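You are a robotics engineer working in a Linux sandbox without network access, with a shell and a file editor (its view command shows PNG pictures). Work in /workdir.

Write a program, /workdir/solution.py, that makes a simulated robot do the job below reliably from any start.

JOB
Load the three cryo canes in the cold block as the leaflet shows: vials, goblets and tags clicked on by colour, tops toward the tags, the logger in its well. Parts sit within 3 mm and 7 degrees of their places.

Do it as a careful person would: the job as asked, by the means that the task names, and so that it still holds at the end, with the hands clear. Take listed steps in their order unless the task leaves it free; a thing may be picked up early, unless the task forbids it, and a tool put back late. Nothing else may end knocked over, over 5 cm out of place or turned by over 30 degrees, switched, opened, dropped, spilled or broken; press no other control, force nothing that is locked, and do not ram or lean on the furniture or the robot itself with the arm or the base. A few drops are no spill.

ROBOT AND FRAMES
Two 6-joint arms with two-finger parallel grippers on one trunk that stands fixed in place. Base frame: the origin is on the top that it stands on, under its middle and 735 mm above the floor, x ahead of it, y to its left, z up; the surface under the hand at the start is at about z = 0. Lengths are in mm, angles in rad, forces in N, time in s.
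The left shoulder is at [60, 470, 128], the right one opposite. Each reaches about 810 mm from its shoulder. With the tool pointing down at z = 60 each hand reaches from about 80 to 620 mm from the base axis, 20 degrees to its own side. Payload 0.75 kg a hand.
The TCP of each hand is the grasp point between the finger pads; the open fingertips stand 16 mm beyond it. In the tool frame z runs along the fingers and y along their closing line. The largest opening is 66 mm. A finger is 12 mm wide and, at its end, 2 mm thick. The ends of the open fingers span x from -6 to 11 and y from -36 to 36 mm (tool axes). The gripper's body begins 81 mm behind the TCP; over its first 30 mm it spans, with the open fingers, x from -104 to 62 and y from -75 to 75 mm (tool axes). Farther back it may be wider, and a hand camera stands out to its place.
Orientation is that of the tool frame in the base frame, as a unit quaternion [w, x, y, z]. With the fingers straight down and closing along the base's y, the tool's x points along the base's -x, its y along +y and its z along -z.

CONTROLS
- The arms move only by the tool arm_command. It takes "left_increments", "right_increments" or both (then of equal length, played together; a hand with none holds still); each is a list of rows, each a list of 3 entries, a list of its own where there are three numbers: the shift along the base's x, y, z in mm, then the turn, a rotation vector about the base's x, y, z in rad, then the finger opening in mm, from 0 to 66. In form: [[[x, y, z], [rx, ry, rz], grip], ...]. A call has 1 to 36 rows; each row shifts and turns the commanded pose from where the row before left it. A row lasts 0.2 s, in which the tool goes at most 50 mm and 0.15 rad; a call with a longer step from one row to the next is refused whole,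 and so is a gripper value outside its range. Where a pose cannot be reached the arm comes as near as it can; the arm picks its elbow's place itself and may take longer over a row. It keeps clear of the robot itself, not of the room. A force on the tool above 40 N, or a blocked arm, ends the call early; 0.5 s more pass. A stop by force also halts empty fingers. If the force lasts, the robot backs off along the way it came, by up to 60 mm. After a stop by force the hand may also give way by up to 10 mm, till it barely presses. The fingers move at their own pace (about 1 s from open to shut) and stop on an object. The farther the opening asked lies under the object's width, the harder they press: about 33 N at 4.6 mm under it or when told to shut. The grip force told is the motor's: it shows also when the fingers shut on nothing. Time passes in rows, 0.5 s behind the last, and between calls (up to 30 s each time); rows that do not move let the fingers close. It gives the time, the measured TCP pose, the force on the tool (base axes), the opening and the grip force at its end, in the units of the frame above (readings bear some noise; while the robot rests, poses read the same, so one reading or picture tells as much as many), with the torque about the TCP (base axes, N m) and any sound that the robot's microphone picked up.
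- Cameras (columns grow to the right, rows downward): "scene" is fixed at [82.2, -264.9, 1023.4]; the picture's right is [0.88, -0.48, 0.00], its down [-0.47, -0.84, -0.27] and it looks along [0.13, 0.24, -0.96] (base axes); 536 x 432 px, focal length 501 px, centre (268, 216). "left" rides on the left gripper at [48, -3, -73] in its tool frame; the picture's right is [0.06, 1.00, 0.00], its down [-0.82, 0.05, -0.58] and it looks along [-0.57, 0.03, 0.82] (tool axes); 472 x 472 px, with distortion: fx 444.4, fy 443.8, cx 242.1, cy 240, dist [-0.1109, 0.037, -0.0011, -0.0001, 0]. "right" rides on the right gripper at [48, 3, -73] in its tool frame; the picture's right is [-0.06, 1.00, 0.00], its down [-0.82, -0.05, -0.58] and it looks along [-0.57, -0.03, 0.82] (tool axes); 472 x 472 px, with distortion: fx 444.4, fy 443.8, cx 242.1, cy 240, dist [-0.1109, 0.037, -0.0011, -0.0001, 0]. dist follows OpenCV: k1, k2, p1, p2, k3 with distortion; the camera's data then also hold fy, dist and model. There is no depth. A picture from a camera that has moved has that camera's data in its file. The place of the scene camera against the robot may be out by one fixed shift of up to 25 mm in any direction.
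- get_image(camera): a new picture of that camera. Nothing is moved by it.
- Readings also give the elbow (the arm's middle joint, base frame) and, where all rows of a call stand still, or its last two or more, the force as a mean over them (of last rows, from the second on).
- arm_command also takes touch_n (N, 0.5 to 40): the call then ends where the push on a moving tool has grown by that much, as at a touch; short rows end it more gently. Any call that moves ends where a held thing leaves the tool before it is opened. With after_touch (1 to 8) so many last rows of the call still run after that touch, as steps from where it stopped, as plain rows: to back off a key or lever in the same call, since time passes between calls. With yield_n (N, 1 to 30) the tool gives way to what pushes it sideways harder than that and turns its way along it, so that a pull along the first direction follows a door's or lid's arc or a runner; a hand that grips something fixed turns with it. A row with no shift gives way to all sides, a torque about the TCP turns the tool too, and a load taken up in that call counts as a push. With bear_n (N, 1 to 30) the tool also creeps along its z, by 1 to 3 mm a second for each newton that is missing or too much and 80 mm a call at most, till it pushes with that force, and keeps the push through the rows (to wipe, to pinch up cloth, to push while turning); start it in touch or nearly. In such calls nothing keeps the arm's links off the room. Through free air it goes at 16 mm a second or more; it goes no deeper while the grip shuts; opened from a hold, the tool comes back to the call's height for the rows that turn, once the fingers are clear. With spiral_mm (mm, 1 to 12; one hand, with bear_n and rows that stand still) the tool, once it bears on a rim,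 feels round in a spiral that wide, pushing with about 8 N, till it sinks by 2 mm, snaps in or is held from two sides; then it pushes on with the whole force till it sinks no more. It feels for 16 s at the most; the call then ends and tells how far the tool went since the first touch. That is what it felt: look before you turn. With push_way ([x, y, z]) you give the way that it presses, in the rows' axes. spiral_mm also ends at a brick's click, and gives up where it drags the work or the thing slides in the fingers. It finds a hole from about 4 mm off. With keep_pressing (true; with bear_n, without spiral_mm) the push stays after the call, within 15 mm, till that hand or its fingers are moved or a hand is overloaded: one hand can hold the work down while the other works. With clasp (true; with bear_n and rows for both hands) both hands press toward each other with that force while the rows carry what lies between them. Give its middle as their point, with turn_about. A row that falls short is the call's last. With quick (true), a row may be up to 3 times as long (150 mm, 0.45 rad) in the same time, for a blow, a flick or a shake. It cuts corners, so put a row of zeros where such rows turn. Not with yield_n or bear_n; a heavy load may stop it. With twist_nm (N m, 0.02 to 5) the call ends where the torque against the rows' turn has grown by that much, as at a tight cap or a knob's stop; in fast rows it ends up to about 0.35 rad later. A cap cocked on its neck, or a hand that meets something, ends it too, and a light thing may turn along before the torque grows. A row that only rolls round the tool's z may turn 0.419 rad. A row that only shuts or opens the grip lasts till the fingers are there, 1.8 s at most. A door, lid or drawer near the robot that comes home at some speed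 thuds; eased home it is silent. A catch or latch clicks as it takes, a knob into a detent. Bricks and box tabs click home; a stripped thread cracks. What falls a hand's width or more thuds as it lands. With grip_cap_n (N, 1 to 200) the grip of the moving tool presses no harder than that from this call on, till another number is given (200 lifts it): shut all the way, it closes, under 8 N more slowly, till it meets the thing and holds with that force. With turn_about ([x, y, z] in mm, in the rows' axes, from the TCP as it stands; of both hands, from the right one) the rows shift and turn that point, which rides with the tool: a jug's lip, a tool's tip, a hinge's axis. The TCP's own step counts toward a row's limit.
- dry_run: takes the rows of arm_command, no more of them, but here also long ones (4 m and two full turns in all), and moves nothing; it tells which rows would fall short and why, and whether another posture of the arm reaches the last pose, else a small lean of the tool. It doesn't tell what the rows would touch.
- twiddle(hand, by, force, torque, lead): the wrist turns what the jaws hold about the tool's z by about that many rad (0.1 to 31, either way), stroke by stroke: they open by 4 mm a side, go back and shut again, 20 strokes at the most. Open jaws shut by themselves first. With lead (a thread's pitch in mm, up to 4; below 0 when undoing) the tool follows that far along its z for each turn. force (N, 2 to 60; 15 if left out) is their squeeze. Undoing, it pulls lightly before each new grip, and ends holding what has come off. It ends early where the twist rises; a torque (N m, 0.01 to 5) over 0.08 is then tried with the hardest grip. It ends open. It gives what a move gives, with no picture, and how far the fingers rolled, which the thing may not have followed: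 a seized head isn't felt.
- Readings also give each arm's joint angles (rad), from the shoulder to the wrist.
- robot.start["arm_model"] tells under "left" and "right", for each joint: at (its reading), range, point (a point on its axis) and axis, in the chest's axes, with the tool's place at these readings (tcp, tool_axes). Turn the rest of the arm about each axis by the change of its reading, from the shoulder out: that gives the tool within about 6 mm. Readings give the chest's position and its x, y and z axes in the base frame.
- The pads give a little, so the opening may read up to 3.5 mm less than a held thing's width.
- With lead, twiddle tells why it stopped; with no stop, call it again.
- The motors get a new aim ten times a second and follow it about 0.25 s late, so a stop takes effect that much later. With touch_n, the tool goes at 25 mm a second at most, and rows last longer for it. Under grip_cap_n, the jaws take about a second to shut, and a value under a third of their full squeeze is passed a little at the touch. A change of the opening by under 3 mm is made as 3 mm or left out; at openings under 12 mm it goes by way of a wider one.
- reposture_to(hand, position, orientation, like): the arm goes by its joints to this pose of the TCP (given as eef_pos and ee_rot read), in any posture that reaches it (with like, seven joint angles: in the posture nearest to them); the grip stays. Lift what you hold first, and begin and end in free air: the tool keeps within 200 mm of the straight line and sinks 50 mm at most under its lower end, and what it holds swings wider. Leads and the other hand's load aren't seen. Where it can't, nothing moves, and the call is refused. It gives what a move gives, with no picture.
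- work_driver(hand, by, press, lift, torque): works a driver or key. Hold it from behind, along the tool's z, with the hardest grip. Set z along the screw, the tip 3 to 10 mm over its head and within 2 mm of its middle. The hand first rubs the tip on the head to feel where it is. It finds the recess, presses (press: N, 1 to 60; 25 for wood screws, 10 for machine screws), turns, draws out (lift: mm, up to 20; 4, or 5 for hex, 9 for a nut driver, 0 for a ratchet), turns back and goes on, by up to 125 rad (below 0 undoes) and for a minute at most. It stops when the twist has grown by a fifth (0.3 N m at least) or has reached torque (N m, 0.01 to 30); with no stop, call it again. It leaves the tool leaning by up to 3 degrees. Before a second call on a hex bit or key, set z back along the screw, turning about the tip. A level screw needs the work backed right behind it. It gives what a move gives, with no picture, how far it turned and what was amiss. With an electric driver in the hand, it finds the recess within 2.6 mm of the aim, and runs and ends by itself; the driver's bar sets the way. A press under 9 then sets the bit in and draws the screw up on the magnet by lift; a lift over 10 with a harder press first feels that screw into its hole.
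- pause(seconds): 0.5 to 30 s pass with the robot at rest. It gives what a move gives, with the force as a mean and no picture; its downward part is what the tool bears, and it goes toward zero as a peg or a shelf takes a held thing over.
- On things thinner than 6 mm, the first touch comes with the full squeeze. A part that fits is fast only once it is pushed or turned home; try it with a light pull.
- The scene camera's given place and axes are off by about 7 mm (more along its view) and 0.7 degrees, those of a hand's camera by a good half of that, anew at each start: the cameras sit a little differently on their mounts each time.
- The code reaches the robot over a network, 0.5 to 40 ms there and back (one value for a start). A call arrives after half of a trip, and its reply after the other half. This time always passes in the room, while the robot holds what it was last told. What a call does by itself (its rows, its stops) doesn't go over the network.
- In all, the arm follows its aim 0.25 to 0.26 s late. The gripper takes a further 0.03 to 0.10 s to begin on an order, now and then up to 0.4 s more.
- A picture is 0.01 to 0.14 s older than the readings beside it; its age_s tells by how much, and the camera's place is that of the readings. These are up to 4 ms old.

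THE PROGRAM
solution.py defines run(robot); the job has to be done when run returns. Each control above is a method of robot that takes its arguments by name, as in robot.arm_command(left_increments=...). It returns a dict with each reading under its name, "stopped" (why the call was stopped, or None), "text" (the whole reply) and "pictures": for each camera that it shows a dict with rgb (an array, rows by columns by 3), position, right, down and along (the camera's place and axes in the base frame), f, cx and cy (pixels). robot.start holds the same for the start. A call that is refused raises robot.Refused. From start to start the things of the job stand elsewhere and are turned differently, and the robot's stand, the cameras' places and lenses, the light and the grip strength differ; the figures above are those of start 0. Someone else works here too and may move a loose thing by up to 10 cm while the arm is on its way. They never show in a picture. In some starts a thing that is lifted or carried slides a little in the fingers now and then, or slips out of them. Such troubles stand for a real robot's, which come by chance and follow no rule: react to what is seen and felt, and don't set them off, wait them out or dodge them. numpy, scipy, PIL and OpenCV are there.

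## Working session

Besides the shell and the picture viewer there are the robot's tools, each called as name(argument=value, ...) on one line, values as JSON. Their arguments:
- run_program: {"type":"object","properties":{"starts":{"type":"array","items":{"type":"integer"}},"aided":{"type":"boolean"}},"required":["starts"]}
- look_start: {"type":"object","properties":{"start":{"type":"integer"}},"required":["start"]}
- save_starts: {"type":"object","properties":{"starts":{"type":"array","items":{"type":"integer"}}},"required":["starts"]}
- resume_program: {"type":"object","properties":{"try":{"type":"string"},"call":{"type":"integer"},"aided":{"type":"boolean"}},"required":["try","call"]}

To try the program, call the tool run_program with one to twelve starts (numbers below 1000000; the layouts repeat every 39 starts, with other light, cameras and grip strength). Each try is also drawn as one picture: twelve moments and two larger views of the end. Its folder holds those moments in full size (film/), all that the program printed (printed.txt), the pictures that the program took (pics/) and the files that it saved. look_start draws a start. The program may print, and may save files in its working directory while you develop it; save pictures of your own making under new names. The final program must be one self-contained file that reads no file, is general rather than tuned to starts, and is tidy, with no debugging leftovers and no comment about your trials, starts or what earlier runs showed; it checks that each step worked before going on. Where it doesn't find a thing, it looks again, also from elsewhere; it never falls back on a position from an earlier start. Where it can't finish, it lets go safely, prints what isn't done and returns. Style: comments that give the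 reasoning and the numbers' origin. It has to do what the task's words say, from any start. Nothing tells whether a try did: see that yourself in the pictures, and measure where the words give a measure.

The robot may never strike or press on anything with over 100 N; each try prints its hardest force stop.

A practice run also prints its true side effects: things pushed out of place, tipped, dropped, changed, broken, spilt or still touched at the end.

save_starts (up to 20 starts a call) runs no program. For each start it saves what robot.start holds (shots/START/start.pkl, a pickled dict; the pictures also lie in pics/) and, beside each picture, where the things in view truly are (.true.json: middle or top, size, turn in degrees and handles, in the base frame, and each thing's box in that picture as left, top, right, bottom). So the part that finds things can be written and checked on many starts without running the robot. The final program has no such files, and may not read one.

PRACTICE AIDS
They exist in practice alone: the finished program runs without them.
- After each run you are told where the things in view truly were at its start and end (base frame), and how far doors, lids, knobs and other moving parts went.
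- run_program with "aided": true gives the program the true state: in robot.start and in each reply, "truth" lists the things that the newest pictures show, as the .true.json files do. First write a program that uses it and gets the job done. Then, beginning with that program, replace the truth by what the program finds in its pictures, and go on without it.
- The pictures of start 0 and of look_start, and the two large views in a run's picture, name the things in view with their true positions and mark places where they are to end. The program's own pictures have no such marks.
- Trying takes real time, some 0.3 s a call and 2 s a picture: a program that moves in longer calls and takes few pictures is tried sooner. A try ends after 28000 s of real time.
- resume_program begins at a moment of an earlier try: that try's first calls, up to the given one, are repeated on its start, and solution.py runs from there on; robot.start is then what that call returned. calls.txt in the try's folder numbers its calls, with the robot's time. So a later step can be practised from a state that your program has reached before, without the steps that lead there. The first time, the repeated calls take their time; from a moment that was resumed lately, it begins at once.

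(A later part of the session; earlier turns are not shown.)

```bash
cd /workdir; cat src/40_see.py
```

```text
# ---------------------------------------------------------------- matching shapes to pictures

class Picture:
    def __init__(self, data):
        self.height, self.width = data['rgb'].shape[:2]
        self.focal = np.array([data['f'], data.get('fy', data['f'])], float)
        self.centre = np.array([data['cx'], data['cy']]) - 0.5
        self.distortion = np.array(data.get('dist', np.zeros(5)), float)
        u, _, vt = np.linalg.svd(np.stack([data['right'], data['down'], data['along']], 1))
        self.pose = pose(data['position'], u @ vt)
        self.image = cv2.GaussianBlur(data['rgb'].astype(np.float32), (0, 0), 0.7)
        self.hidden = np.zeros((self.height, self.width), bool)
        self.hues = None
        self.located = False  # whether the camera was placed by the kit in view
        self.load_score = 0.0  # share of the held part's edges that were found

    def hide_robot(self):
        """Leave out the robot: it is nearly black, and reaches in from the picture's border."""
        level = self.image.max(2)
        dark = (level < 0.26 * np.percentile(level, 92)).astype(np.uint8)
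        _, labels, stats, _ = cv2.connectedComponentsWithStats(
            cv2.morphologyEx(dark, cv2.MORPH_OPEN, np.ones((5, 5), np.uint8)))
        robot = np.isin(np.arange(len(stats)), np.r_[labels[[0, -1]].ravel(), labels[:, [0, -1]].ravel()])
        robot &= stats[:, cv2.CC_STAT_AREA] > 1500
        robot[0] = False
        self.hidden = cv2.dilate(robot[labels].astype(np.uint8), np.ones((9, 9), np.uint8)) > 0

    def cover(self, points, margin):
        """The pixels within so many of the convex outline of these points."""
        mask = np.zeros((self.height, self.width), np.uint8)
        cv2.fillConvexPoly(mask, cv2.convexHull(np.rint(self.project(points)).astype(np.int32)), 1)
        return cv2.dilate(mask, np.ones((2 * margin + 1,) * 2, np.uint8)) > 0

    def grid(self, step):
        return np.stack(np.meshgrid(np.arange(0, self.width, step), np.arange(0, self.height, step)), -1)

    def sort_hues(self, bodies):
        """Give each pixel one of HUES, after taking out the light's colour as the bare bench shows it."""
        logs = np.log(self.image + 8)
        pixels = self.grid(12).reshape(-1, 2)
        depth, material, _, _ = cast(self.pose[:3, 3], self.rays(pixels), bodies)
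        bare = self.shows(pixels) & (depth < 1200) & np.isin(material, [MATERIAL[m] for m in ('table', 'mat', 'steel')])
        if bare.sum() > 20:
            logs -= np.median(self.at(logs, pixels[bare]) - np.log(SHADES[material[bare], 0] + 8), axis=0)
        # Chroma is counted from midway between the mat's and the table's, which lie 0.11 apart.
        redness, blueness = logs[..., 0] - logs[..., 1] + 0.05, logs[..., 2] - logs[..., 1] - 0.01
        strength, angle = np.hypot(redness, blueness), np.degrees(np.arctan2(blueness, redness))
        level = np.exp(logs.max(2))
        coloured = strength > 0.12 + 8 / level
        reddish = coloured & (np.abs(angle) < 35)
        self.hues = np.select([reddish & (strength > 0.53), reddish, coloured & (angle > 90) & (angle < 165),
                               coloured & (np.abs(angle + 80) < 30), coloured & (angle < -110), level < 68],
                              [RED, PINK, BLUE, YELLOW, GREEN, BLACK], GREY)

    def grain(self, point):
        """Millimetres per pixel at that point."""
        return np.linalg.norm(point - self.pose[:3, 3]) / self.focal[0]

    def project(self, points):
        local = (np.asarray(points, float) - self.pose[:3, 3]) @ self.pose[:3, :3]
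        xy = np.clip(local[..., :2] / np.maximum(local[..., 2:], 1e-3), -1.3, 1.3)
        x, y = xy[..., 0], xy[..., 1]
        k1, k2, p1, p2, k3 = self.distortion
        r2 = x * x + y * y
        scale = 1 + r2 * (k1 + r2 * (k2 + r2 * k3))
        return np.stack([x * scale + 2 * p1 * x * y + p2 * (r2 + 2 * x * x),
                         y * scale + p1 * (r2 + 2 * y * y) + 2 * p2 * x * y], -1) * self.focal + self.centre

    def rays(self, pixels):
        matrix = np.r_[np.c_[np.diag(self.focal), self.centre], [[0, 0, 1]]]
        xy = cv2.undistortPoints(np.asarray(pixels, float).reshape(-1, 1, 2), matrix, self.distortion)[:, 0]
        return unit(np.c_[xy, np.ones(len(xy))] @ self.pose[:3, :3].T)

    def on_level(self, pixels, z):
        rays = self.rays(pixels)
        return self.pose[:3, 3] + rays * (z - self.pose[2, 3]) / np.minimum(rays[:, 2:], -1e-3)

    def at(self, layer, pixels):
        """The layer's values at the nearest pixels."""
        return layer[np.clip(np.rint(pixels[..., 1]), 0, self.height - 1).astype(int),
                     np.clip(np.rint(pixels[..., 0]), 0, self.width - 1).astype(int)]

    def shows(self, pixels, margin=3):
        inside = ((pixels > margin) & (pixels < np.array([self.width, self.height]) - 1 - margin)).all(-1)
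        return inside & ~self.at(self.hidden, pixels)

    def sample(self, pixels):
        pixels = pixels.astype(np.float32)
        return cv2.remap(self.image, pixels[..., 0], pixels[..., 1], cv2.INTER_LINEAR,
                         borderMode=cv2.BORDER_REPLICATE)


def cast(eye, rays, bodies):
    """Distance, material, normal and body (-1: the table) of what each ray meets first."""
    depth = eye[2] / np.maximum(-rays[:, 2], 1e-6)
    material, normal = np.full(len(rays), MATERIAL['table']), np.tile([0, 0, 1.0], (len(rays), 1))
    owner = np.full(len(rays), -1)
    for index, body in enumerate(bodies):
        middle = apply(body.pose, body.shape.bounds.mean(0)) - eye
        reach = np.linalg.norm(np.diff(body.shape.bounds, axis=0)) / 2
        near = np.flatnonzero(middle @ middle - (rays @ middle) ** 2 < reach ** 2)
        if len(near):
            far, made_of, facing = body.shape.cast(apply(inverse(body.pose), eye), rays[near] @ body.pose[:3, :3])
            first = far < depth[near]
            near = near[first]
            depth[near], material[near], owner[near] = far[first], made_of[first], index
            normal[near] = facing[first] @ body.pose[:3, :3].T
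    return depth, material, normal, owner


class Outline:
    """Points on the model's visible edges, with the step in colour expected across each."""

    def __init__(self, points, tangents, owners, steps, signed):
        self.points, self.tangents, self.owners, self.steps, self.signed = points, tangents, owners, steps, signed

    @classmethod
    def of(cls, picture, bodies, used, shortest):
        eye, rows = picture.pose[:3, 3], []
        for body in used:
            edges = body.shape.edges(apply(inverse(body.pose), eye))
            edges = edges[edges[:, 6] >= shortest]
            rows.append(np.c_[apply(body.pose, edges[:, :3]), edges[:, 3:6] @ body.pose[:3, :3].T,
                              np.full(len(edges), bodies.index(body))])
        rows = np.concatenate(rows)
        rows = rows[picture.shows(picture.project(rows[:, :3])) & ((rows[:, :3] - eye) @ picture.pose[:3, 2] > 20)]
        if not len(rows):
            return None
        points, tangents, owners = rows[:, :3], rows[:, 3:6], rows[:, 6].astype(int)
        pixels, distance = picture.project(points), np.linalg.norm(points - eye, axis=1)
        along = picture.project(points + 0.1 * tangents) - pixels
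        across = unit(along)[:, ::-1] * [-1, 1]
        rays = picture.rays(np.r_[pixels - 0.6 * across, pixels, pixels + 0.6 * across])
        depth, material, normal, owner = (a.reshape(3, len(points), *a.shape[1:]) for a in cast(eye, rays, bodies))
        shade = SHADES[material, (normal[..., 2] < 0.9).astype(int)]
        step = shade[2] - shade[0]
        light = step.mean(1, keepdims=True)
        # Between two materials the hue is trusted more than the brightness, which shadows upset.
        coloured = np.linalg.norm(step - light, axis=1) > 25
        same = material[0] == material[2]
        steps = unit(np.where((coloured & ~same)[:, None], step - 0.9 * light, step))
        # Shade can make either of two things of one colour the darker.
        alike = (HUE_OF[material[0]] == HUE_OF[material[2]]) & (HUE_OF[material[0]] != GREY)
        signed = same | ~alike & (coloured | (np.abs(light[:, 0]) > 60))
        keep = ((depth[1] > distance - 0.5) & (np.linalg.norm(step, axis=1) > 20)
                & ((owner[0] == owners) | (owner[2] == owners))
                & (np.linalg.norm(along, axis=1) > 0.04 * picture.focal[0] / distance))
        return cls(points[keep], tangents[keep], owners[keep], steps[keep], signed[keep]) if keep.any() else None

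    def probe(self, picture, reach):
        """Edges in the picture within reach pixels across each point.

        Returns the pixels that a point moves across its edge per mm along each axis, and the
        offsets and strengths (0 to 1) of the picture's edges, in steps of half a pixel.
        """
        pixels = picture.project(self.points)
        along = unit(picture.project(self.points + 0.1 * self.tangents) - pixels)
        across = along[:, ::-1] * [-1, 1]
        slopes = np.stack([((picture.project(self.points + 0.1 * axis) - pixels) * across).sum(1) * 10
                           for axis in np.eye(3)], 1)
        line = pixels[:, None] + np.arange(-reach - 1, reach + 1.01, 0.5)[None, :, None] * across[:, None]
        colours = sum(picture.sample(line + aside * along[:, None]) for aside in (-1.5, 0, 1.5)) / 3
        values = np.einsum('nsc,nc->ns', colours, self.steps)
        rise = (values[:, 4:] - values[:, :-4]) / 2
        rise = np.where(self.signed[:, None], rise, 0.8 * np.abs(rise)) * picture.shows(line[:, 2:-2], 1)
        before, here, after = rise[:, :-2], rise[:, 1:-1], rise[:, 2:]
        fine = np.clip(0.5 * (before - after) / np.minimum(before - 2 * here + after, -1e-6), -0.5, 0.5)
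        offsets = (np.arange(1, rise.shape[1] - 1) + fine) / 2 - reach
        peak = (here >= before) & (here > after) & (here > 2)
        return slopes, offsets, peak * np.abs(here) / (np.abs(here) + 6)


RANDOM = np.random.default_rng(0)


def best_shift(J, strengths, reach, so_far, boldness):
    """Annealed sampling for the step, in standard deviations, that lays most edges on edges."""
    some = RANDOM.permutation(len(J))[:500]
    J, strengths = J[some], strengths[some]
    row_starts = np.arange(len(J)) * strengths.shape[1]
    gains, axes = np.linalg.eigh(J.T @ J / len(J))
    best = np.zeros((1, len(so_far)))
    for stage, pixels in enumerate(np.geomspace(reach / 2, 0.8, 9)):
        blur = max(1.0, pixels / 3)
        merit = gaussian_filter1d(maximum_filter1d(strengths, int(2 * blur) * 2 + 1, axis=1), 2 * blur, axis=1)
        merit -= 0.5 * merit.mean(1, keepdims=True)
        merit[:, [0, -1]] = 0
        scatter = np.minimum(boldness * (0.5 if stage else 1.2), pixels / np.sqrt(np.maximum(gains, 1e-9)))
        count = 2500 if stage < 2 and reach > 20 else 600
        trials = np.r_[best, best[RANDOM.integers(len(best), size=count)]
                       + RANDOM.standard_normal((count, len(so_far))) * scatter @ axes.T]
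        columns = np.clip(np.rint((trials @ J.T + reach) * 2 - 1), 0, merit.shape[1] - 1).astype(np.int32)
        scores = merit.ravel()[columns + row_starts].mean(1) - 0.002 * ((trials + so_far) ** 2).sum(1)
        best = trials[np.argsort(-scores)[:40 if stage < 5 else 10]]
    return best[0]


class Match:
    """Moves the camera and bodies in doubts (thing: covariance) till the model's edges fit the picture's.

    score is the share of edge points that found an edge, cov each moved thing's new covariance.
    """

    def __init__(self, picture, bodies, used, doubts, outline=None):
        self.score, self.count, self.cov, self.scores = 0.0, 0, dict(doubts), {}
        movers = list(doubts)
        starts = [thing.pose.copy() for thing in movers]
        root = np.linalg.cholesky(block_diag(*doubts.values()) + 1e-12 * np.eye(6 * len(movers)))
        outline = outline or (lambda shortest: Outline.of(picture, bodies, used, shortest))

        def sensitivity(edges, slopes):
            return np.hstack([np.c_[slopes, np.cross(edges.points - thing.pose[:3, 3], slopes)]
                              * (-1 if thing is picture else (edges.owners == bodies.index(thing))[:, None])
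                              for thing in movers]) @ root

        edges = outline(0)
        if edges is None:
            return
        # Search as widely as the doubts call for; wide searches go by the long edges only.
        unsure = np.median(np.linalg.norm(sensitivity(edges, edges.probe(picture, 1)[0]), axis=1))
        reaches = [r for r, least in ((70, 11), (30, 5), (14, 0)) if unsure >= least] + [5, 3]
        total = np.zeros(len(root))
        for stage, reach in enumerate(reaches):
            if stage or reach > 30:
                edges = (reach > 30 and outline(18)) or outline(0)
                if edges is None:
                    return
            slopes, offsets, strengths = edges.probe(picture, reach)
            J, each = sensitivity(edges, slopes), np.arange(len(slopes))
            step = best_shift(J, strengths, reach, total, 0.4 if stage else 1.0) if reach > 10 else 0 * total
            for width in (2.0, 1.5, 1.0, 1.0, 0.7, 0.7)[2 if reach < 4 else 0:]:
                misses = offsets - (J @ step)[:, None]
                pick = each, (strengths * np.exp(-0.5 * (misses / (1.5 * width)) ** 2)).argmax(1)
                weights = 0.5 * strengths[pick] / (1 + (misses[pick] / width) ** 2) ** 2
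                information = J.T @ (J * weights[:, None]) + np.eye(len(total))
                step = np.linalg.solve(information, J.T @ (weights * offsets[pick]) - total)
            total += step
            for thing, start, shift in zip(movers, starts, (root @ total).reshape(-1, 6)):
                thing.pose = nudge(start, shift)
        found = (strengths[pick] > 0) & (np.abs(offsets[pick] - J @ step) < 1.3)
        self.score, self.count, self.edges, self.found = found.mean(), found.sum(), edges, found
        self.scores = {bodies[i]: found[edges.owners == i].mean() for i in set(edges.owners) if i >= 0}
        cov = root @ np.linalg.inv(information) @ root.T
        self.cov = {thing: cov[6 * k:6 * k + 6, 6 * k:6 * k + 6] for k, thing in enumerate(movers)}


def find_mount(picture, tcp, opening):
    """The camera's pose on the hand, from the outline of the open fingers in its picture.

    The given place is some mm off. The fingers' edges were measured in the hand cameras' pictures.
    """
    lines = []
    for s in (-1, 1):
        near, far = np.array([4.9, s * opening / 2, 0]), np.array([-4.93, s * opening / 2, 0])
        outer = near + [0, s * 2.12, 0]
        for a, b in ((outer + 30 * np.array([0.201, s * 0.429, -1]), outer), (near, far),
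                     (far, far + 45 * np.array([-0.365, s * 0.101, -1]))):
            line = Shape.line(a + 0.08 * (b - a), b - 0.08 * (b - a), np.linalg.norm(b - a) / 22)
            lines.append(np.c_[line[:, :3], s * line[:, 3:6]])
    lines = np.concatenate(lines)

    def outline(_):
        seen = lines[picture.shows(picture.project(lines[:, :3]))]
        return Outline(seen[:, :3], seen[:, 3:], np.full(len(seen), -1), unit(np.ones((len(seen), 3))),
                       np.ones(len(seen), bool))

    given, tries = inverse(tcp @ TIP) @ picture.pose, []
    for _ in range(4):
        picture.pose = given.copy()
        tries.append((Match(picture, [], [], {picture: spread(4, 0.4)}, outline).score, picture.pose))
    return max(tries, key=lambda t: t[0])


def racked_canes():
    return [Part('cane', colour, pose((RACK_X, y, RAIL_TOP))) for colour, y in RACK.items()]


def find_kit(picture, degrees):
    """Score and pose of the kit in the frame of the picture's given pose, whose turn is that much in doubt.

    The three canes on their rails are long stripes of red, blue and green. A view from above is
    searched for these at every turn, and the best places are tried with the edges of the whole kit.
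    """
    cell, origin = 4.0, np.array([-200.0, -900.0])
    xs, ys = np.meshgrid(origin[0] + cell * np.arange(275), origin[1] + cell * np.arange(450), indexing='ij')
    pixels = picture.project(np.stack([xs, ys, np.full(xs.shape, RAIL_TOP + 3)], -1))
    logs = np.log(picture.sample(pixels) + 15) * picture.shows(pixels)[..., None]
    layers = {colour: np.clip(logs[..., c] - np.delete(logs, c, -1).max(-1), 0, 0.3).astype(np.float32)
              for colour, c in (('red', 0), ('green', 1), ('blue', 2))}
    middle = np.array([RACK_X, RACK['red'], 0])
    offsets = cell * np.stack(np.meshgrid(*[np.arange(-48, 49)] * 2, indexing='ij'), -1)
    places = []
    for yaw in np.radians(np.arange(-180, 180, 3)):
        local = offsets @ rot_z(yaw)[:2, :2]
        score = 0
        for colour, layer in layers.items():
            aside = np.abs(local[..., 1] + middle[1] - RACK[colour])
            stripe = (np.abs(local[..., 0]) < 145) & (aside < 10)
            around = (np.abs(local[..., 0]) < 175) & (aside < 28) & ~stripe
            kernel = (stripe / stripe.sum() - around / around.sum()).astype(np.float32)
            score = score + np.sqrt(np.maximum(cv2.filter2D(layer, -1, kernel), 0))
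        place = origin + cell * np.array(np.unravel_index(score.argmax(), score.shape))
        places.append((score.max(), pose(np.r_[place, 0], rot_z(yaw)) @ pose(-middle)))
    given, bodies, tries = picture.pose, [KIT, LEAFLET] + racked_canes(), []
    for _, kit in sorted(places, key=lambda p: -p[0])[:4]:
        picture.pose = inverse(kit) @ given
        # The kit lies flat on the table; what is in doubt is its place and turn, seen from the camera.
        swing = np.r_[np.cross([0, 0, 1], picture.pose[:3, 3] - middle), 0, 0, 1] * np.radians(2)
        doubt = spread(12, degrees) + np.outer(swing, swing)
        score = Match(picture, bodies, [KIT] + bodies[2:], {picture: doubt}).score
        found = given @ inverse(picture.pose)
        level = pose(np.r_[apply(found, middle)[:2], 0], rot_z(np.arctan2(found[1, 0], found[0, 0])))
        tries.append((score, level @ pose(-middle), picture.pose))
    score, kit, picture.pose = max(tries, key=lambda t: t[0])
    return score, kit



def find_leaflet(picture):
    """The leaflet, placed by the two sides of its darkest panel, 72 and 196 mm right of its middle."""
    middles, steps = np.arange(-35.0, 36), []
    for side, inward in ((-72, -1), (-196, 1)):
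        ys = middles[:, None, None] + side + inward * np.array([[-7, -5, -3], [3, 5, 7]])
        points = np.stack(np.broadcast_arrays(2, ys[..., None], np.arange(28, 82, 3)), -1)
        pixels = picture.project(apply(LEAFLET.pose, points))
        levels = np.log(picture.sample(pixels.reshape(-1, 18, 2)).mean(-1) + 8).reshape(points.shape[:-1]).mean(2)
        steps.append(np.percentile((levels[:, 0] - levels[:, 1]) * picture.shows(pixels).all((1, 2)), 25, axis=1))
    scores = gaussian_filter1d(np.min(steps, axis=0), 2)
    return leaflet(middles[scores.argmax()], 6) if scores.max() > 0.15 else LEAFLET
```

```bash
cd /workdir; cat src/50_find.py src/70_bench.py
```

```text
# ---------------------------------------------------------------- finding the parts

WORK_AREA = np.array([[20, -620], [640, 620]])  # the mat and as far round it as a part may get
COARSEST = 1.0  # mm per pixel at which a part can still be told


def ground(points, bodies):
    """Height of what lies under each point."""
    eye = np.r_[points[:, :2].mean(0), 1e5]
    rays = unit(np.c_[points[:, :2], np.zeros(len(points))] - eye)
    return eye[2] + cast(eye, rays, bodies)[0] * rays[:, 2]


def resting(part, bodies):
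    """The part's pose when it is let down on the bodies where it is; loose round parts would roll from under it."""
    bodies = [body for body in bodies if not isinstance(body, Part) or body.seat or body.kind == 'cane']
    middle, (low, high) = part.pose[:3, 3], part.shape.bounds[:, part.long_axis]
    if part.stands:
        disc = middle + 0.6 * part.radius * np.array([[1, 0, 0], [-1, 0, 0], [0, 1, 0], [0, -1, 0], [0, 0, 0]])
        return pose(np.r_[middle[:2], np.median(ground(disc, bodies)) + high],
                    rot_x(0 if part.pose[2, 2] > 0 else np.pi))
    along, aside = np.linspace(low + 2, high - 2, 2 * int(high / 2.5)), np.array([-0.3, 0, 0.3]) * part.radius
    points = np.stack(np.broadcast_arrays(along[:, None], aside, 0), -1) @ rot_z(part.heading()).T + middle
    belly = 0 if part.kind == 'cane' else np.sqrt(part.radius ** 2 - aside ** 2)
    heights = (ground(points.reshape(-1, 3), bodies).reshape(-1, 3) + belly).max(1)
    # It lies on the two points, one each side of its middle, that hold the middle highest.
    back, front = along < 0, along >= 0
    slopes = (heights[front] - heights[back, None]) / (along[front] - along[back, None])
    middles = heights[front] - slopes * along[front]
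    best = np.unravel_index((middles - 1e-3 * np.abs(slopes)).argmax(), middles.shape)
    return part.laid(np.r_[middle[:2], middles[best]], part.heading(), np.clip(slopes[best], -0.35, 0.35))


class Patch:
    """The hues seen round a place, against those that the other bodies would show there."""

    def __init__(self, picture, others, middle, radius):
        self.picture, self.eye = picture, picture.pose[:3, 3]
        self.step = max(1.0, radius / 45)
        offsets = np.arange(-radius, radius, self.step)
        flat = np.stack(np.meshgrid(offsets, offsets), -1).reshape(-1, 2)
        across = unit(np.cross(middle - self.eye, picture.pose[:3, 0]))
        points = middle + flat @ [across, unit(np.cross(across, middle - self.eye))]
        self.pixels, self.rays = picture.project(points), unit(points - self.eye)
        self.shown = picture.shows(self.pixels) & (self.rays @ picture.pose[:3, 2] > 0.6)
        self.seen = picture.at(picture.hues, self.pixels)
        self.depth, material, _, _ = cast(self.eye, self.rays, others)
        self.without = AGREE[material, self.seen]

    def draw(self, part):
        """Where the part lies in the patch, where it would be seen, and its material there."""
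        depth, material, _ = part.shape.cast(apply(inverse(part.pose), self.eye), self.rays @ part.pose[:3, :3])
        return np.isfinite(depth), (depth < self.depth) & self.shown, material

    def centre_on(self, part, hue, pixel):
        """Shift the part, level, till what it shows of that hue has its middle at the pixel."""
        _, seen, material = self.draw(part)
        seen &= HUE_OF[material] == hue
        if seen.any():
            aim, now = self.picture.on_level([pixel, self.pixels[seen].mean(0)], part.pose[2, 3])
            part.pose[:3, 3] += aim - now

    def weigh(self, part):
        """The mm2 that the part explains, how well its worst hue agrees, and how much of it is in view."""
        covered, seen, material = self.draw(part)
        agree, hues = AGREE[material, self.seen], HUE_OF[material]
        shares = [agree[seen & (hues == hue)].mean() for hue in HUES[:-1] if np.sum(seen & (hues == hue)) > 15]
        if not shares:
            return 0.0, 0.0, 0.0
        coloured = covered & (hues != GREY)
        return (agree - self.without)[seen].sum() * self.step ** 2, min(shares), seen[coloured].mean()


def weigh(picture, bodies, part):
    reach = np.abs(part.shape.bounds).max() + 6
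    return Patch(picture, [b for b in bodies if b is not part], part.pose[:3, 3], reach).weigh(part)


def fit(picture, bodies, part, mm=2.5, degrees=5.0):
    """Fit a part that is at rest to the picture's edges; returns the share of its edges found."""
    others = [b for b in bodies if b is not part]
    for share in (1.0, 0.5):
        part.pose = resting(part, others)
        yaw = degrees * share * 25 / max(25, np.abs(part.shape.bounds).max())
        doubt = spread((mm * share, mm * share, 0.8), (yaw / 3, yaw / 3, yaw))
        match = Match(picture, others + [part], [part], {part: doubt})
    if not part.stands:
        part.pose = part.laid(part.pose[:3, 3], part.heading(), np.arcsin(part.pose[2, part.long_axis]))
    if part.kind == 'goblet':
        turn_to_straws(picture, part)
    part.grain = picture.grain(part.pose[:3, 3])
    return match.score


def cane_colour(picture, bodies, cane):
    """For each mm along a cane and beyond: how far it shows the cane's colour (1) or another one (-1)."""
    along, eye = np.arange(-435.0, 436), picture.pose[:3, 3]
    points = apply(cane.pose, [[x, y, STRIP] for y in (-7.4, -3, 3, 7.4) for x in along])
    pixels, rays = picture.project(points), unit(points - eye)
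    depth, material, _, _ = cast(eye, rays, [body for body in bodies if body is not cane])
    shown = (picture.shows(pixels) & (rays @ picture.pose[:3, 2] > 0.6)
             & (depth > np.linalg.norm(points - eye, axis=1) - 3))
    seen = picture.at(picture.hues, pixels)
    gains = (AGREE[MATERIAL[cane.colour + ' cane'], seen] - AGREE[material, seen]) * shown
    return along, gains.reshape(4, -1).mean(0)


def fit_cane(picture, bodies, cane):
    """Fit a cane of which only the line is known; returns the share of its edges found, 0 if no end is in view.

    Its prongs repeat, so edges alone would also fit some centimetres off. It is first slid to where
    it covers most of its colour, and then turned the way in which its prongs fit better.
    """
    fit(picture, bodies, cane, 3.0, 8.0)
    along, gains = cane_colour(picture, bodies, cane)
    shifts, totals = along[145:-145], np.convolve(gains, np.ones(291), 'valid')
    shift = shifts[totals.argmax()]
    pinned = totals.max() - totals[np.abs(shifts - shift) > 10].max() > 2.5
    start, tries = cane.pose @ pose((shift, 0, 0)), []
    for turn in (0, np.pi):
        cane.pose = start @ pose(turn=rot_z(turn))
        edges = fit(picture, bodies, cane, 1.2, 2.0)
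        tries.append((edges * (abs((inverse(start) @ cane.pose)[0, 3]) < 5), cane.pose))
    edges, cane.pose = max(tries, key=lambda t: t[0])
    return edges * pinned


def straws_show(picture, at):
    """How much the place where a goblet's straws would be is streaked, and brighter than its flanks."""
    axis, toward = at[:3, 2], unit(picture.pose[:3, 3] - apply(at, [0, 0, 52]))
    aside = unit(np.cross(axis, toward))
    line = apply(at, [[0, 0, z] for z in (49, 50.5, 52, 53.5, 55)]) + 4 * np.cross(aside, axis)
    pixels = picture.project(line[:, None] + np.arange(-7.5, 7.6, 0.5)[:, None] * aside)
    if not picture.shows(pixels).all():
        return None
    levels = np.median(np.log(picture.sample(pixels).min(2) + 8), axis=0)
    streaks = np.median(np.abs(levels[:-6] + levels[6:] - 2 * levels[3:-3]))
    return streaks, levels[8:-8].mean() - max(levels[:3].mean(), levels[-3:].mean())


def turn_to_straws(picture, goblet):
    """A goblet's green tube looks the same from both ends, so see at which one the straws are."""
    turned = goblet.pose @ pose((0, 0, -13.8), rot_y(np.pi) @ rot_z(np.pi))
    here, there = (straws_show(picture, at) for at in (goblet.pose, turned))
    weight = picture.grain(turned[:3, 3]) ** -2
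    goblet.straws += weight * sum(sign * np.clip(seen[0] + 0.2 * seen[1] - 0.06, -0.06, 0.15)
                                  for sign, seen in ((1, here), (-1, there)) if seen is not None)
    if goblet.straws < 0:
        goblet.pose, goblet.straws = turned, -goblet.straws


def stray_blobs(picture, bodies, coarsest):
    """Patches of colour that no known body accounts for: hue, pixels and the height under them."""
    step = 1 if picture.grain(np.r_[picture.pose[:2, 3], 0]) > 0.6 else 2
    pixels, eye = picture.grid(step), picture.pose[:3, 3]
    hues = np.where(picture.shows(pixels), picture.at(picture.hues, pixels), GREY)
    # Glare pales stretches of the red cane to pink; a vial's pink is far smaller.
    _, labels, stats, _ = cv2.connectedComponentsWithStats(((hues == RED) | (hues == PINK)).astype(np.uint8))
    large = stats[:, cv2.CC_STAT_AREA] * (step * picture.grain(np.r_[eye[:2], MAT_TOP])) ** 2 > 1200
    if not any(body.shape is PART_SHAPES['cane', 'red'] for body in bodies):
        hues[(hues == PINK) & large[labels]] = RED
    asked = hues < PINK
    if not asked.any():
        return []
    rays = picture.rays(pixels[asked])
    depth, material, _, _ = cast(eye, rays, bodies)
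    points, expected, grain = np.zeros((*hues.shape, 3)), np.full(hues.shape, GREY), np.zeros(hues.shape)
    points[asked], expected[asked] = eye + rays * depth[:, None], HUE_OF[material]
    grain[asked] = depth / picture.focal[0]
    inside = ((points[..., :2] > WORK_AREA[0]) & (points[..., :2] < WORK_AREA[1])).all(2) & (grain < coarsest)
    inside[asked] &= material != MATERIAL['paper']
    blobs = []
    for hue in HUES[:PINK]:
        known = cv2.dilate(((hues == hue) & (expected == hue)).astype(np.uint8), np.ones((7, 7), np.uint8))
        count, labels = cv2.connectedComponents(((hues == hue) & inside & (known == 0)).astype(np.uint8))
        areas = np.bincount(labels.ravel(), (step * grain.ravel()) ** 2)
        blobs += [(areas[k], hue, pixels[labels == k], np.median(points[labels == k, 2]))
                  for k in range(1, count) if (15 if hue == YELLOW else 45) < areas[k] < 7000]
    return [blob[1:] for blob in sorted(blobs, key=lambda blob: -blob[0])]


def guesses(picture, bodies, hue, pixels, floor):
    """Parts at rest that might make this blob, each with the pixel to centre it on, if any."""
    points, colour = picture.on_level(pixels, floor + 7), list(HUE)[hue]
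    middle = points.mean(0)
    long = np.r_[np.linalg.eigh(np.cov(points[:, :2].T))[1][:, 1], 0]
    ends = np.percentile((points - middle) @ long, [0.5, 99.5])
    # Each option is a kind, a turn, and a point of its axis that lies at a given pixel.
    options = []
    if np.ptp(ends) > 40:
        # Only one end of a long thing may be in view, so each end is tried.
        for way, (kind, reach) in itertools.product((1, -1), (('goblet', (-60, 46)), ('cane', (-145, 145)))):
            options += [(kind, np.arctan2(*way * long[1::-1]), at, picture.project(middle + end * long))
                        for at, end in zip(reach[::way], ends)]
    if np.ptp(ends) < 70:
        # Two caps that touch make one long blob, so its ends are tried as well as its middle.
        spots = [middle + (end - 6 * np.sign(end)) * long for end in ends if np.ptp(ends) > 26 and hue != YELLOW]
        for pixel in [pixels.mean(0)] + [picture.project(spot) for spot in spots]:
            for kind, at, step in (('vial', 18, 12), ('tag', 0, 20), ('logger', 14, 15)):
                options += [(kind, heading, at, pixel) for heading in np.radians(np.arange(0, 360, step))]
            options += [('tag', rot_x(0), 0, pixel), ('tag', rot_x(np.pi), 0, pixel), ('logger', rot_x(0), 14, pixel)]
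    for kind, turn, at, pixel in options:
        if (kind, colour) not in STOCK or kind == 'cane' and any(b.shape is PART_SHAPES[kind, colour] for b in bodies):
            continue
        part = Part(kind, colour, np.eye(4))
        part.pose = part.laid((0, 0, floor + 7), turn) if np.isscalar(turn) else pose((0, 0, floor + 7), turn)
        for settled in (False, True):
            if settled:
                part.pose = resting(part, bodies)
            anchor = part.pose[:3, 3] + at * part.pose[:3, part.long_axis]
            part.pose[:3, 3] += picture.on_level(pixel, anchor[2])[0] - anchor
        yield part, None if kind in ('goblet', 'cane') else pixel


def find_parts(picture, bodies, coarsest):
    """The parts that the picture shows and that are not yet among the bodies."""
    found = []
    for hue, pixels, floor in stray_blobs(picture, bodies, coarsest):
        known, patches, stances = bodies + found, {}, {}
        middle = picture.on_level(pixels, floor + 12).mean(0)
        for part, pixel in guesses(picture, known, hue, pixels, floor):
            reach = {'cane': 260, 'goblet': 110, 'tag': 24}.get(part.kind, 48)
            if reach not in patches:
                patches[reach] = Patch(picture, known, middle, reach)
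            if pixel is not None:
                patches[reach].centre_on(part, hue, pixel)
            stance = part.kind, round(part.pose[2, 2])
            stances.setdefault(stance, []).append((patches[reach].weigh(part)[0], part))
        ranked = sorted((max(tries, key=lambda t: t[0]) for tries in stances.values()), key=lambda t: -t[0])
        # A small blob that is cut off by the fingers or the border could be part of anything.
        cut = not picture.shows(pixels[:, None] + [[4, 0], [-4, 0], [0, 4], [0, -4]]).all()
        verdicts = []
        for gain, part in ranked[:4]:
            if gain > max(25, 0.5 * ranked[0][0]):
                edges = fit_cane(picture, known, part) if part.kind == 'cane' else fit(picture, known, part, 3.0, 8.0)
                gain, agree, in_view = weigh(picture, known, part)
                sure = (in_view > {'cane': 0.4, 'goblet': 0.45}.get(part.kind, 0.7) and gain > 40 and agree > 0.5
                        and edges > 0.3 and not (cut and part.kind == 'tag'))
                # Blur widens every blob, which favours the fatter guess; the unusual must do better.
                unusual = part.kind == 'cane' or part.kind in ('tag', 'logger') and part.pose[2, 2] < 0.7
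                verdicts.append((gain * (1 + edges) * (0.8 if unusual else 1), sure, part))
        if verdicts:
            _, sure, part = max(verdicts, key=lambda verdict: verdict[0])
            found += [part] * bool(sure)
    return found


# ---------------------------------------------------------------- what lies where

class Seat:
    """Where a part is to end: a pose in the kit's frame, or in the frame of another seat's part."""

    def __init__(self, kind, colour, at, on=None, number=None):
        self.kind, self.colour, self.at, self.on, self.number = kind, colour, at, on, number
        self.part, self.clicked, self.tries = None, False, 0

    def __str__(self):
        return str(Part(self.kind, self.colour, self.at)) + (f' no. {self.number}' if self.number else '')

    @property
    def pose(self):
        if self.on is None:
            return self.at
        return (self.on.part or self.on).pose @ self.at

    @property
    def done(self):
        return self.part is not None and (self.clicked or self.on is None)

    def occupy(self, part, clicked):
        part.pose, part.seat, part.host = self.pose, self, self.on and self.on.part
        self.part, self.clicked = part, clicked and self.on is not None

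    def vacate(self):
        """The part in it counts as loose again."""
        self.part.seat = self.part.host = None
        self.part, self.clicked = None, False

    def takes(self, at, grain):
        """Whether a part that was seen in this pose, at so many mm a pixel, is in the seat.

        The limits lie between a seat's play and its rim; the logger is either in its well or far off.
        """
        off, blur = inverse(self.pose) @ at, max(1.0, grain / 0.35)
        if self.kind == 'cane':
            aside = np.abs(apply(off, [[-145, 0, 0], [145, 0, 0]])[:, 1]).max()
            return aside < 1.7 * blur and abs(off[0, 3]) < 2.2 * blur and abs(off[1, 2]) < 0.08 * blur
        mm, degrees = (5.0, 15) if self.kind == 'logger' else (2.8, 7)
        return np.linalg.norm(off[:3, 3]) < mm and off[2, 2] > np.cos(np.radians(degrees))


def leaflet_steps():
    """The seats, in the leaflet's order."""
    canes = {colour: Seat('cane', colour, pose((x, LANE_Y, BLOCK_TOP), rot_z(np.pi / 2)))
             for colour, x in LANES.items()}
    tubes = [Seat(kind, colour, pose((x, 0, STRIP + TUBE_RADIUS), rot_y(np.pi / 2)), canes[colour], number)
             for kind, colour, xs in (('vial', 'red', VIAL_SEATS), ('vial', 'blue', VIAL_SEATS),
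                                      ('goblet', 'green', GOBLET_SEATS)) for number, x in enumerate(xs, 1)]
    tags = [Seat('tag', colour, pose((STUD_X, 0, STRIP + 7)), cane) for colour, cane in canes.items()]
    return [*canes.values(), *tubes, *tags, Seat('logger', 'yellow', pose((*WELL, BLOCK_TOP + 23)))]


CELLS = np.array([(x, y, MAT_TOP) for x in range(60, 601, 20) for y in range(-560, 561, 20)], float)
LANE_PLAY = spread((0.25, 0.6, 0.05), (0.01, 0.01, 0.08))


class Bench:
    """The parts known so far. Every hand picture brings them and the arms' calibration up to date."""

    def __init__(self, robot, calibration, card):
        self.robot, self.calibration, self.leaflet = robot, calibration, card
        self.parts = racked_canes()
        self.unseen = np.ones(len(CELLS), bool)
        self.lost = {}  # where a part of each kind and colour was last missed

    def bodies(self, without=None):
        free = [part for part in self.parts if part is not without and not part.host]
        return [KIT, self.leaflet] + free + self.riders(free)

    def riders(self, hosts):
        """The parts that are clicked on these canes, moved to where the canes are now."""
        riders = [part for part in self.parts if part.host in hosts]
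        for part in riders:
            part.pose = part.host.pose @ part.seat.at
        return riders

    def obstacles(self, without=None):
        base = nudge(self.calibration.base, self.calibration.state[:6])
        return self.bodies(without) + [WALLS, robot_feet(base)]

    def loose(self, kind, colour):
        return [part for part in self.parts if (part.kind, part.colour, part.seat) == (kind, colour, None)]

    def look(self, arm, focus=None):
        """Take a hand picture and learn from it, above all where the part in focus is."""
        picture = Picture(self.robot.get_image(camera=arm.name)['pictures'][arm.name])
        expected, doubt, slope = self.calibration.expect(arm.side, arm.q, arm.mount)
        picture.pose = expected.copy()
        self.mask(picture, arm)
        # A cane has a little play in its lane; the one in focus is placed along with the camera.
        canes = [focus] if focus and focus.seat and focus.kind == 'cane' else []
        steady = [KIT] + (canes or [part for part in self.bodies()[2:] if part.seat or part.grain == np.inf])
        for boldness in (1, 1, 4):
            before = {thing: thing.pose.copy() for thing in [picture] + canes}
            match = Match(picture, self.with_load(arm, picture), steady,
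                          {picture: boldness * doubt, **{cane: LANE_PLAY for cane in canes}})
            picture.located = match.score > 0.55 and match.count > 25
            if picture.located:
                self.calibration.correct(arm.side, arm.q, arm.mount, slope, picture.pose, match.cov[picture])
                break
            for thing, at in before.items():
                thing.pose = at
        if picture.located and self.leaflet is LEAFLET:
            self.leaflet = find_leaflet(picture)
        bodies = self.with_load(arm, picture)
        picture.sort_hues(bodies)
        if arm.load:
            self.fit_load(picture, arm, bodies)
        if picture.located or np.trace(doubt[:3, :3]) < 50:
            self.update(picture, arm, focus)
        return picture

    def with_load(self, arm, picture):
        if not arm.load:
            return self.bodies()
        arm.load.pose = picture.pose @ inverse(arm.mount) @ arm.hold
        return self.bodies() + [arm.load] + self.riders([arm.load])

    def mask(self, picture, arm):
        """Hide the robot in the picture, but not the logger or a load in the fingers' shade, which are as dark."""
        picture.hide_robot()
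        for body in self.with_load(arm, picture)[2:]:
            if body.kind == 'logger' or body is arm.load:
                points = apply(body.pose, outline_points(body))
                points = points[(points - picture.pose[:3, 3]) @ picture.pose[:3, 2] > 40]
                if len(points):
                    picture.hidden &= ~picture.cover(points, 14)
        for finger in np.split(finger_points(arm.width if arm.load else arm.opening), 2):
            picture.hidden |= picture.cover(apply(picture.pose @ inverse(arm.mount), finger[finger[:, 2] > -50]), 2)

    def fit_load(self, picture, arm, bodies):
        """Measure how the part sits in the fingers. They centre it, but it can slide and pitch between them."""
        hand, load = picture.pose @ inverse(arm.mount), arm.load
        turn = np.kron(np.eye(2), hand[:3, :3])
        for boldness in (1, 3):
            doubt = spread((2 * boldness, 0.4, 0.8 * boldness), (1.0, 2.5 * boldness, 1.0))
            load.pose = hand @ arm.hold
            for share in (1, 0.3):
                match = Match(picture, bodies, [load], {load: share * turn @ doubt @ turn.T})
            picture.load_score = match.score
            if picture.load_score > 0.55:
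                arm.hold = inverse(hand) @ rolled_like(load, load.pose, hand @ arm.hold)
                break
        load.pose = hand @ arm.hold

    def update(self, picture, arm, focus):
        """Refit or forget the loose parts in view, and add the ones that are new."""
        load = [arm.load] + self.riders([arm.load]) if arm.load else []
        for part in [part for part in self.parts if not part.seat]:
            grain, bodies = picture.grain(part.pose[:3, 3]), self.bodies() + load
            if grain > COARSEST or (part.pose[:3, 3] - picture.pose[:3, 3]) @ picture.pose[:3, 2] < 40:
                continue
            _, agree, in_view = weigh(picture, bodies, part)
            if in_view > {'cane': 0.25, 'goblet': 0.4}.get(part.kind, 0.6):
                if part is focus or agree < 0.7 or grain < 0.7 * part.grain:
                    edges = fit(picture, bodies, part)
                    if edges < 0.25 or weigh(picture, bodies, part)[1] < 0.5:
                        self.forget(part)
        for part in find_parts(picture, self.bodies() + load, COARSEST):
            if sum(other.shape is part.shape for other in {*self.parts, *load}
                   if other.seat or other in load) < STOCK[part.kind, part.colour]:
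                self.add(part)
        around = CELLS[:, None] + 22 * np.array([[1, 0, 0], [-1, 0, 0], [0, 1, 0], [0, -1, 0], [0, 0, 1]])
        offsets = CELLS - picture.pose[:3, 3]
        self.unseen &= ~(picture.shows(picture.project(around)).all(1) & (unit(offsets) @ picture.pose[:3, 2] > 0.75)
                         & (np.linalg.norm(offsets, axis=1) < 0.9 * COARSEST * picture.focal[0]))

    def add(self, part):
        """Take up a part, in place of any that a piece of it was mistaken for.

        A cane that was lost sight of gets back what is clicked on it.
        """
        self.parts = [other for other in self.parts if other.seat or other.colour != part.colour
                      or part.shape.distance(apply(inverse(part.pose), [other.pose[:3, 3]]), 9)[0] > 0] + [part]
        for rider in self.parts:
            if rider.host and rider.host.shape is part.shape:
                rider.host = part

    def forget(self, part):
        """The part is no longer where it was, so what lies round there has to be looked at anew."""
        if part in self.parts:
            self.parts.remove(part)
        if part.seat:
            part.seat.vacate()
        self.lost[part.kind, part.colour] = part.pose[:2, 3]
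        self.unseen |= np.linalg.norm(CELLS[:, :2] - part.pose[:2, 3], axis=1) < 160

    def sighting(self, picture, part):
        """Whether the picture shows the place of a seated part, and the part's pose if it is there."""
        bodies, believed = self.bodies(), part.pose
        if part not in bodies or weigh(picture, bodies, part)[2] < (0.1 if part.kind == 'cane' else 0.4):
            return False, None
        turns = {'cane': (0.3, 6, 0.5), 'goblet': (1, 1, 1)}.get(part.kind, (3, 3, 3))
        for share in (1.0, 0.4):
            match = Match(picture, bodies, [part], {part: share ** 2 * spread((1.2, 1.2, 0.8), turns)})
        there = match.score > 0.4 and weigh(picture, bodies, part)[1] > 0.55
        if part.kind == 'cane':
            # Glare can take a cane's colour away, but cannot put it beyond the lane's ends.
            along, gains = cane_colour(picture, bodies, part)
            there = (there or match.score > 0.6) and gains[(abs(along) > 150) & (abs(along) < 190)].clip(0).sum() < 12
        found, part.pose = part.pose, believed
        return True, (found if there else None)

    def check(self, picture, part):
        """Whether the picture shows a part in its seat (None: it can't tell); if not, the part counts as loose."""
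        shown, found = self.sighting(picture, part)
        if not shown or not picture.located:
            return None
        # What has clicked cannot be half in its seat.
        if found is not None and (part.seat.clicked or part.seat.takes(found, picture.grain(found[:3, 3]))):
            return True
        if found is None:
            self.forget(part)
        else:
            part.pose = found
            part.seat.vacate()
        return False

    def free_place(self, part, roots):
        """A point on bare mat or table with room for the part, in good reach from these shoulders."""
        radius, obstacles = np.abs(part.shape.bounds).max() + 18, self.obstacles(part)
        offsets = np.arange(-radius, radius, 2.5)
        disc = np.array([(x, y, 0) for x in offsets for y in offsets if np.hypot(x, y) < radius])
        reach = np.abs(np.linalg.norm(CELLS[:, None, :2] - np.array(roots)[:, :2], axis=2) - 400).max(1)
        cost = np.maximum(reach, 90) + 0.2 * np.linalg.norm(CELLS - part.pose[:3, 3], axis=1) + 200 * self.unseen
        # The gripper's body needs room beside the pole and in front of the leaflet.
        cost += 500 * ((np.linalg.norm(CELLS - self.calibration.base[:3, 3], axis=1) < 180) | (CELLS[:, 0] > 450))
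        for cell in CELLS[np.argsort(cost)]:
            heights = ground(cell + disc, obstacles)
            if np.ptp(heights) < 0.5 and heights.max() < MAT_TOP + 0.5:
                return np.r_[cell[:2], heights.max()]
        raise Trouble('there is no free place to lay it down')
```

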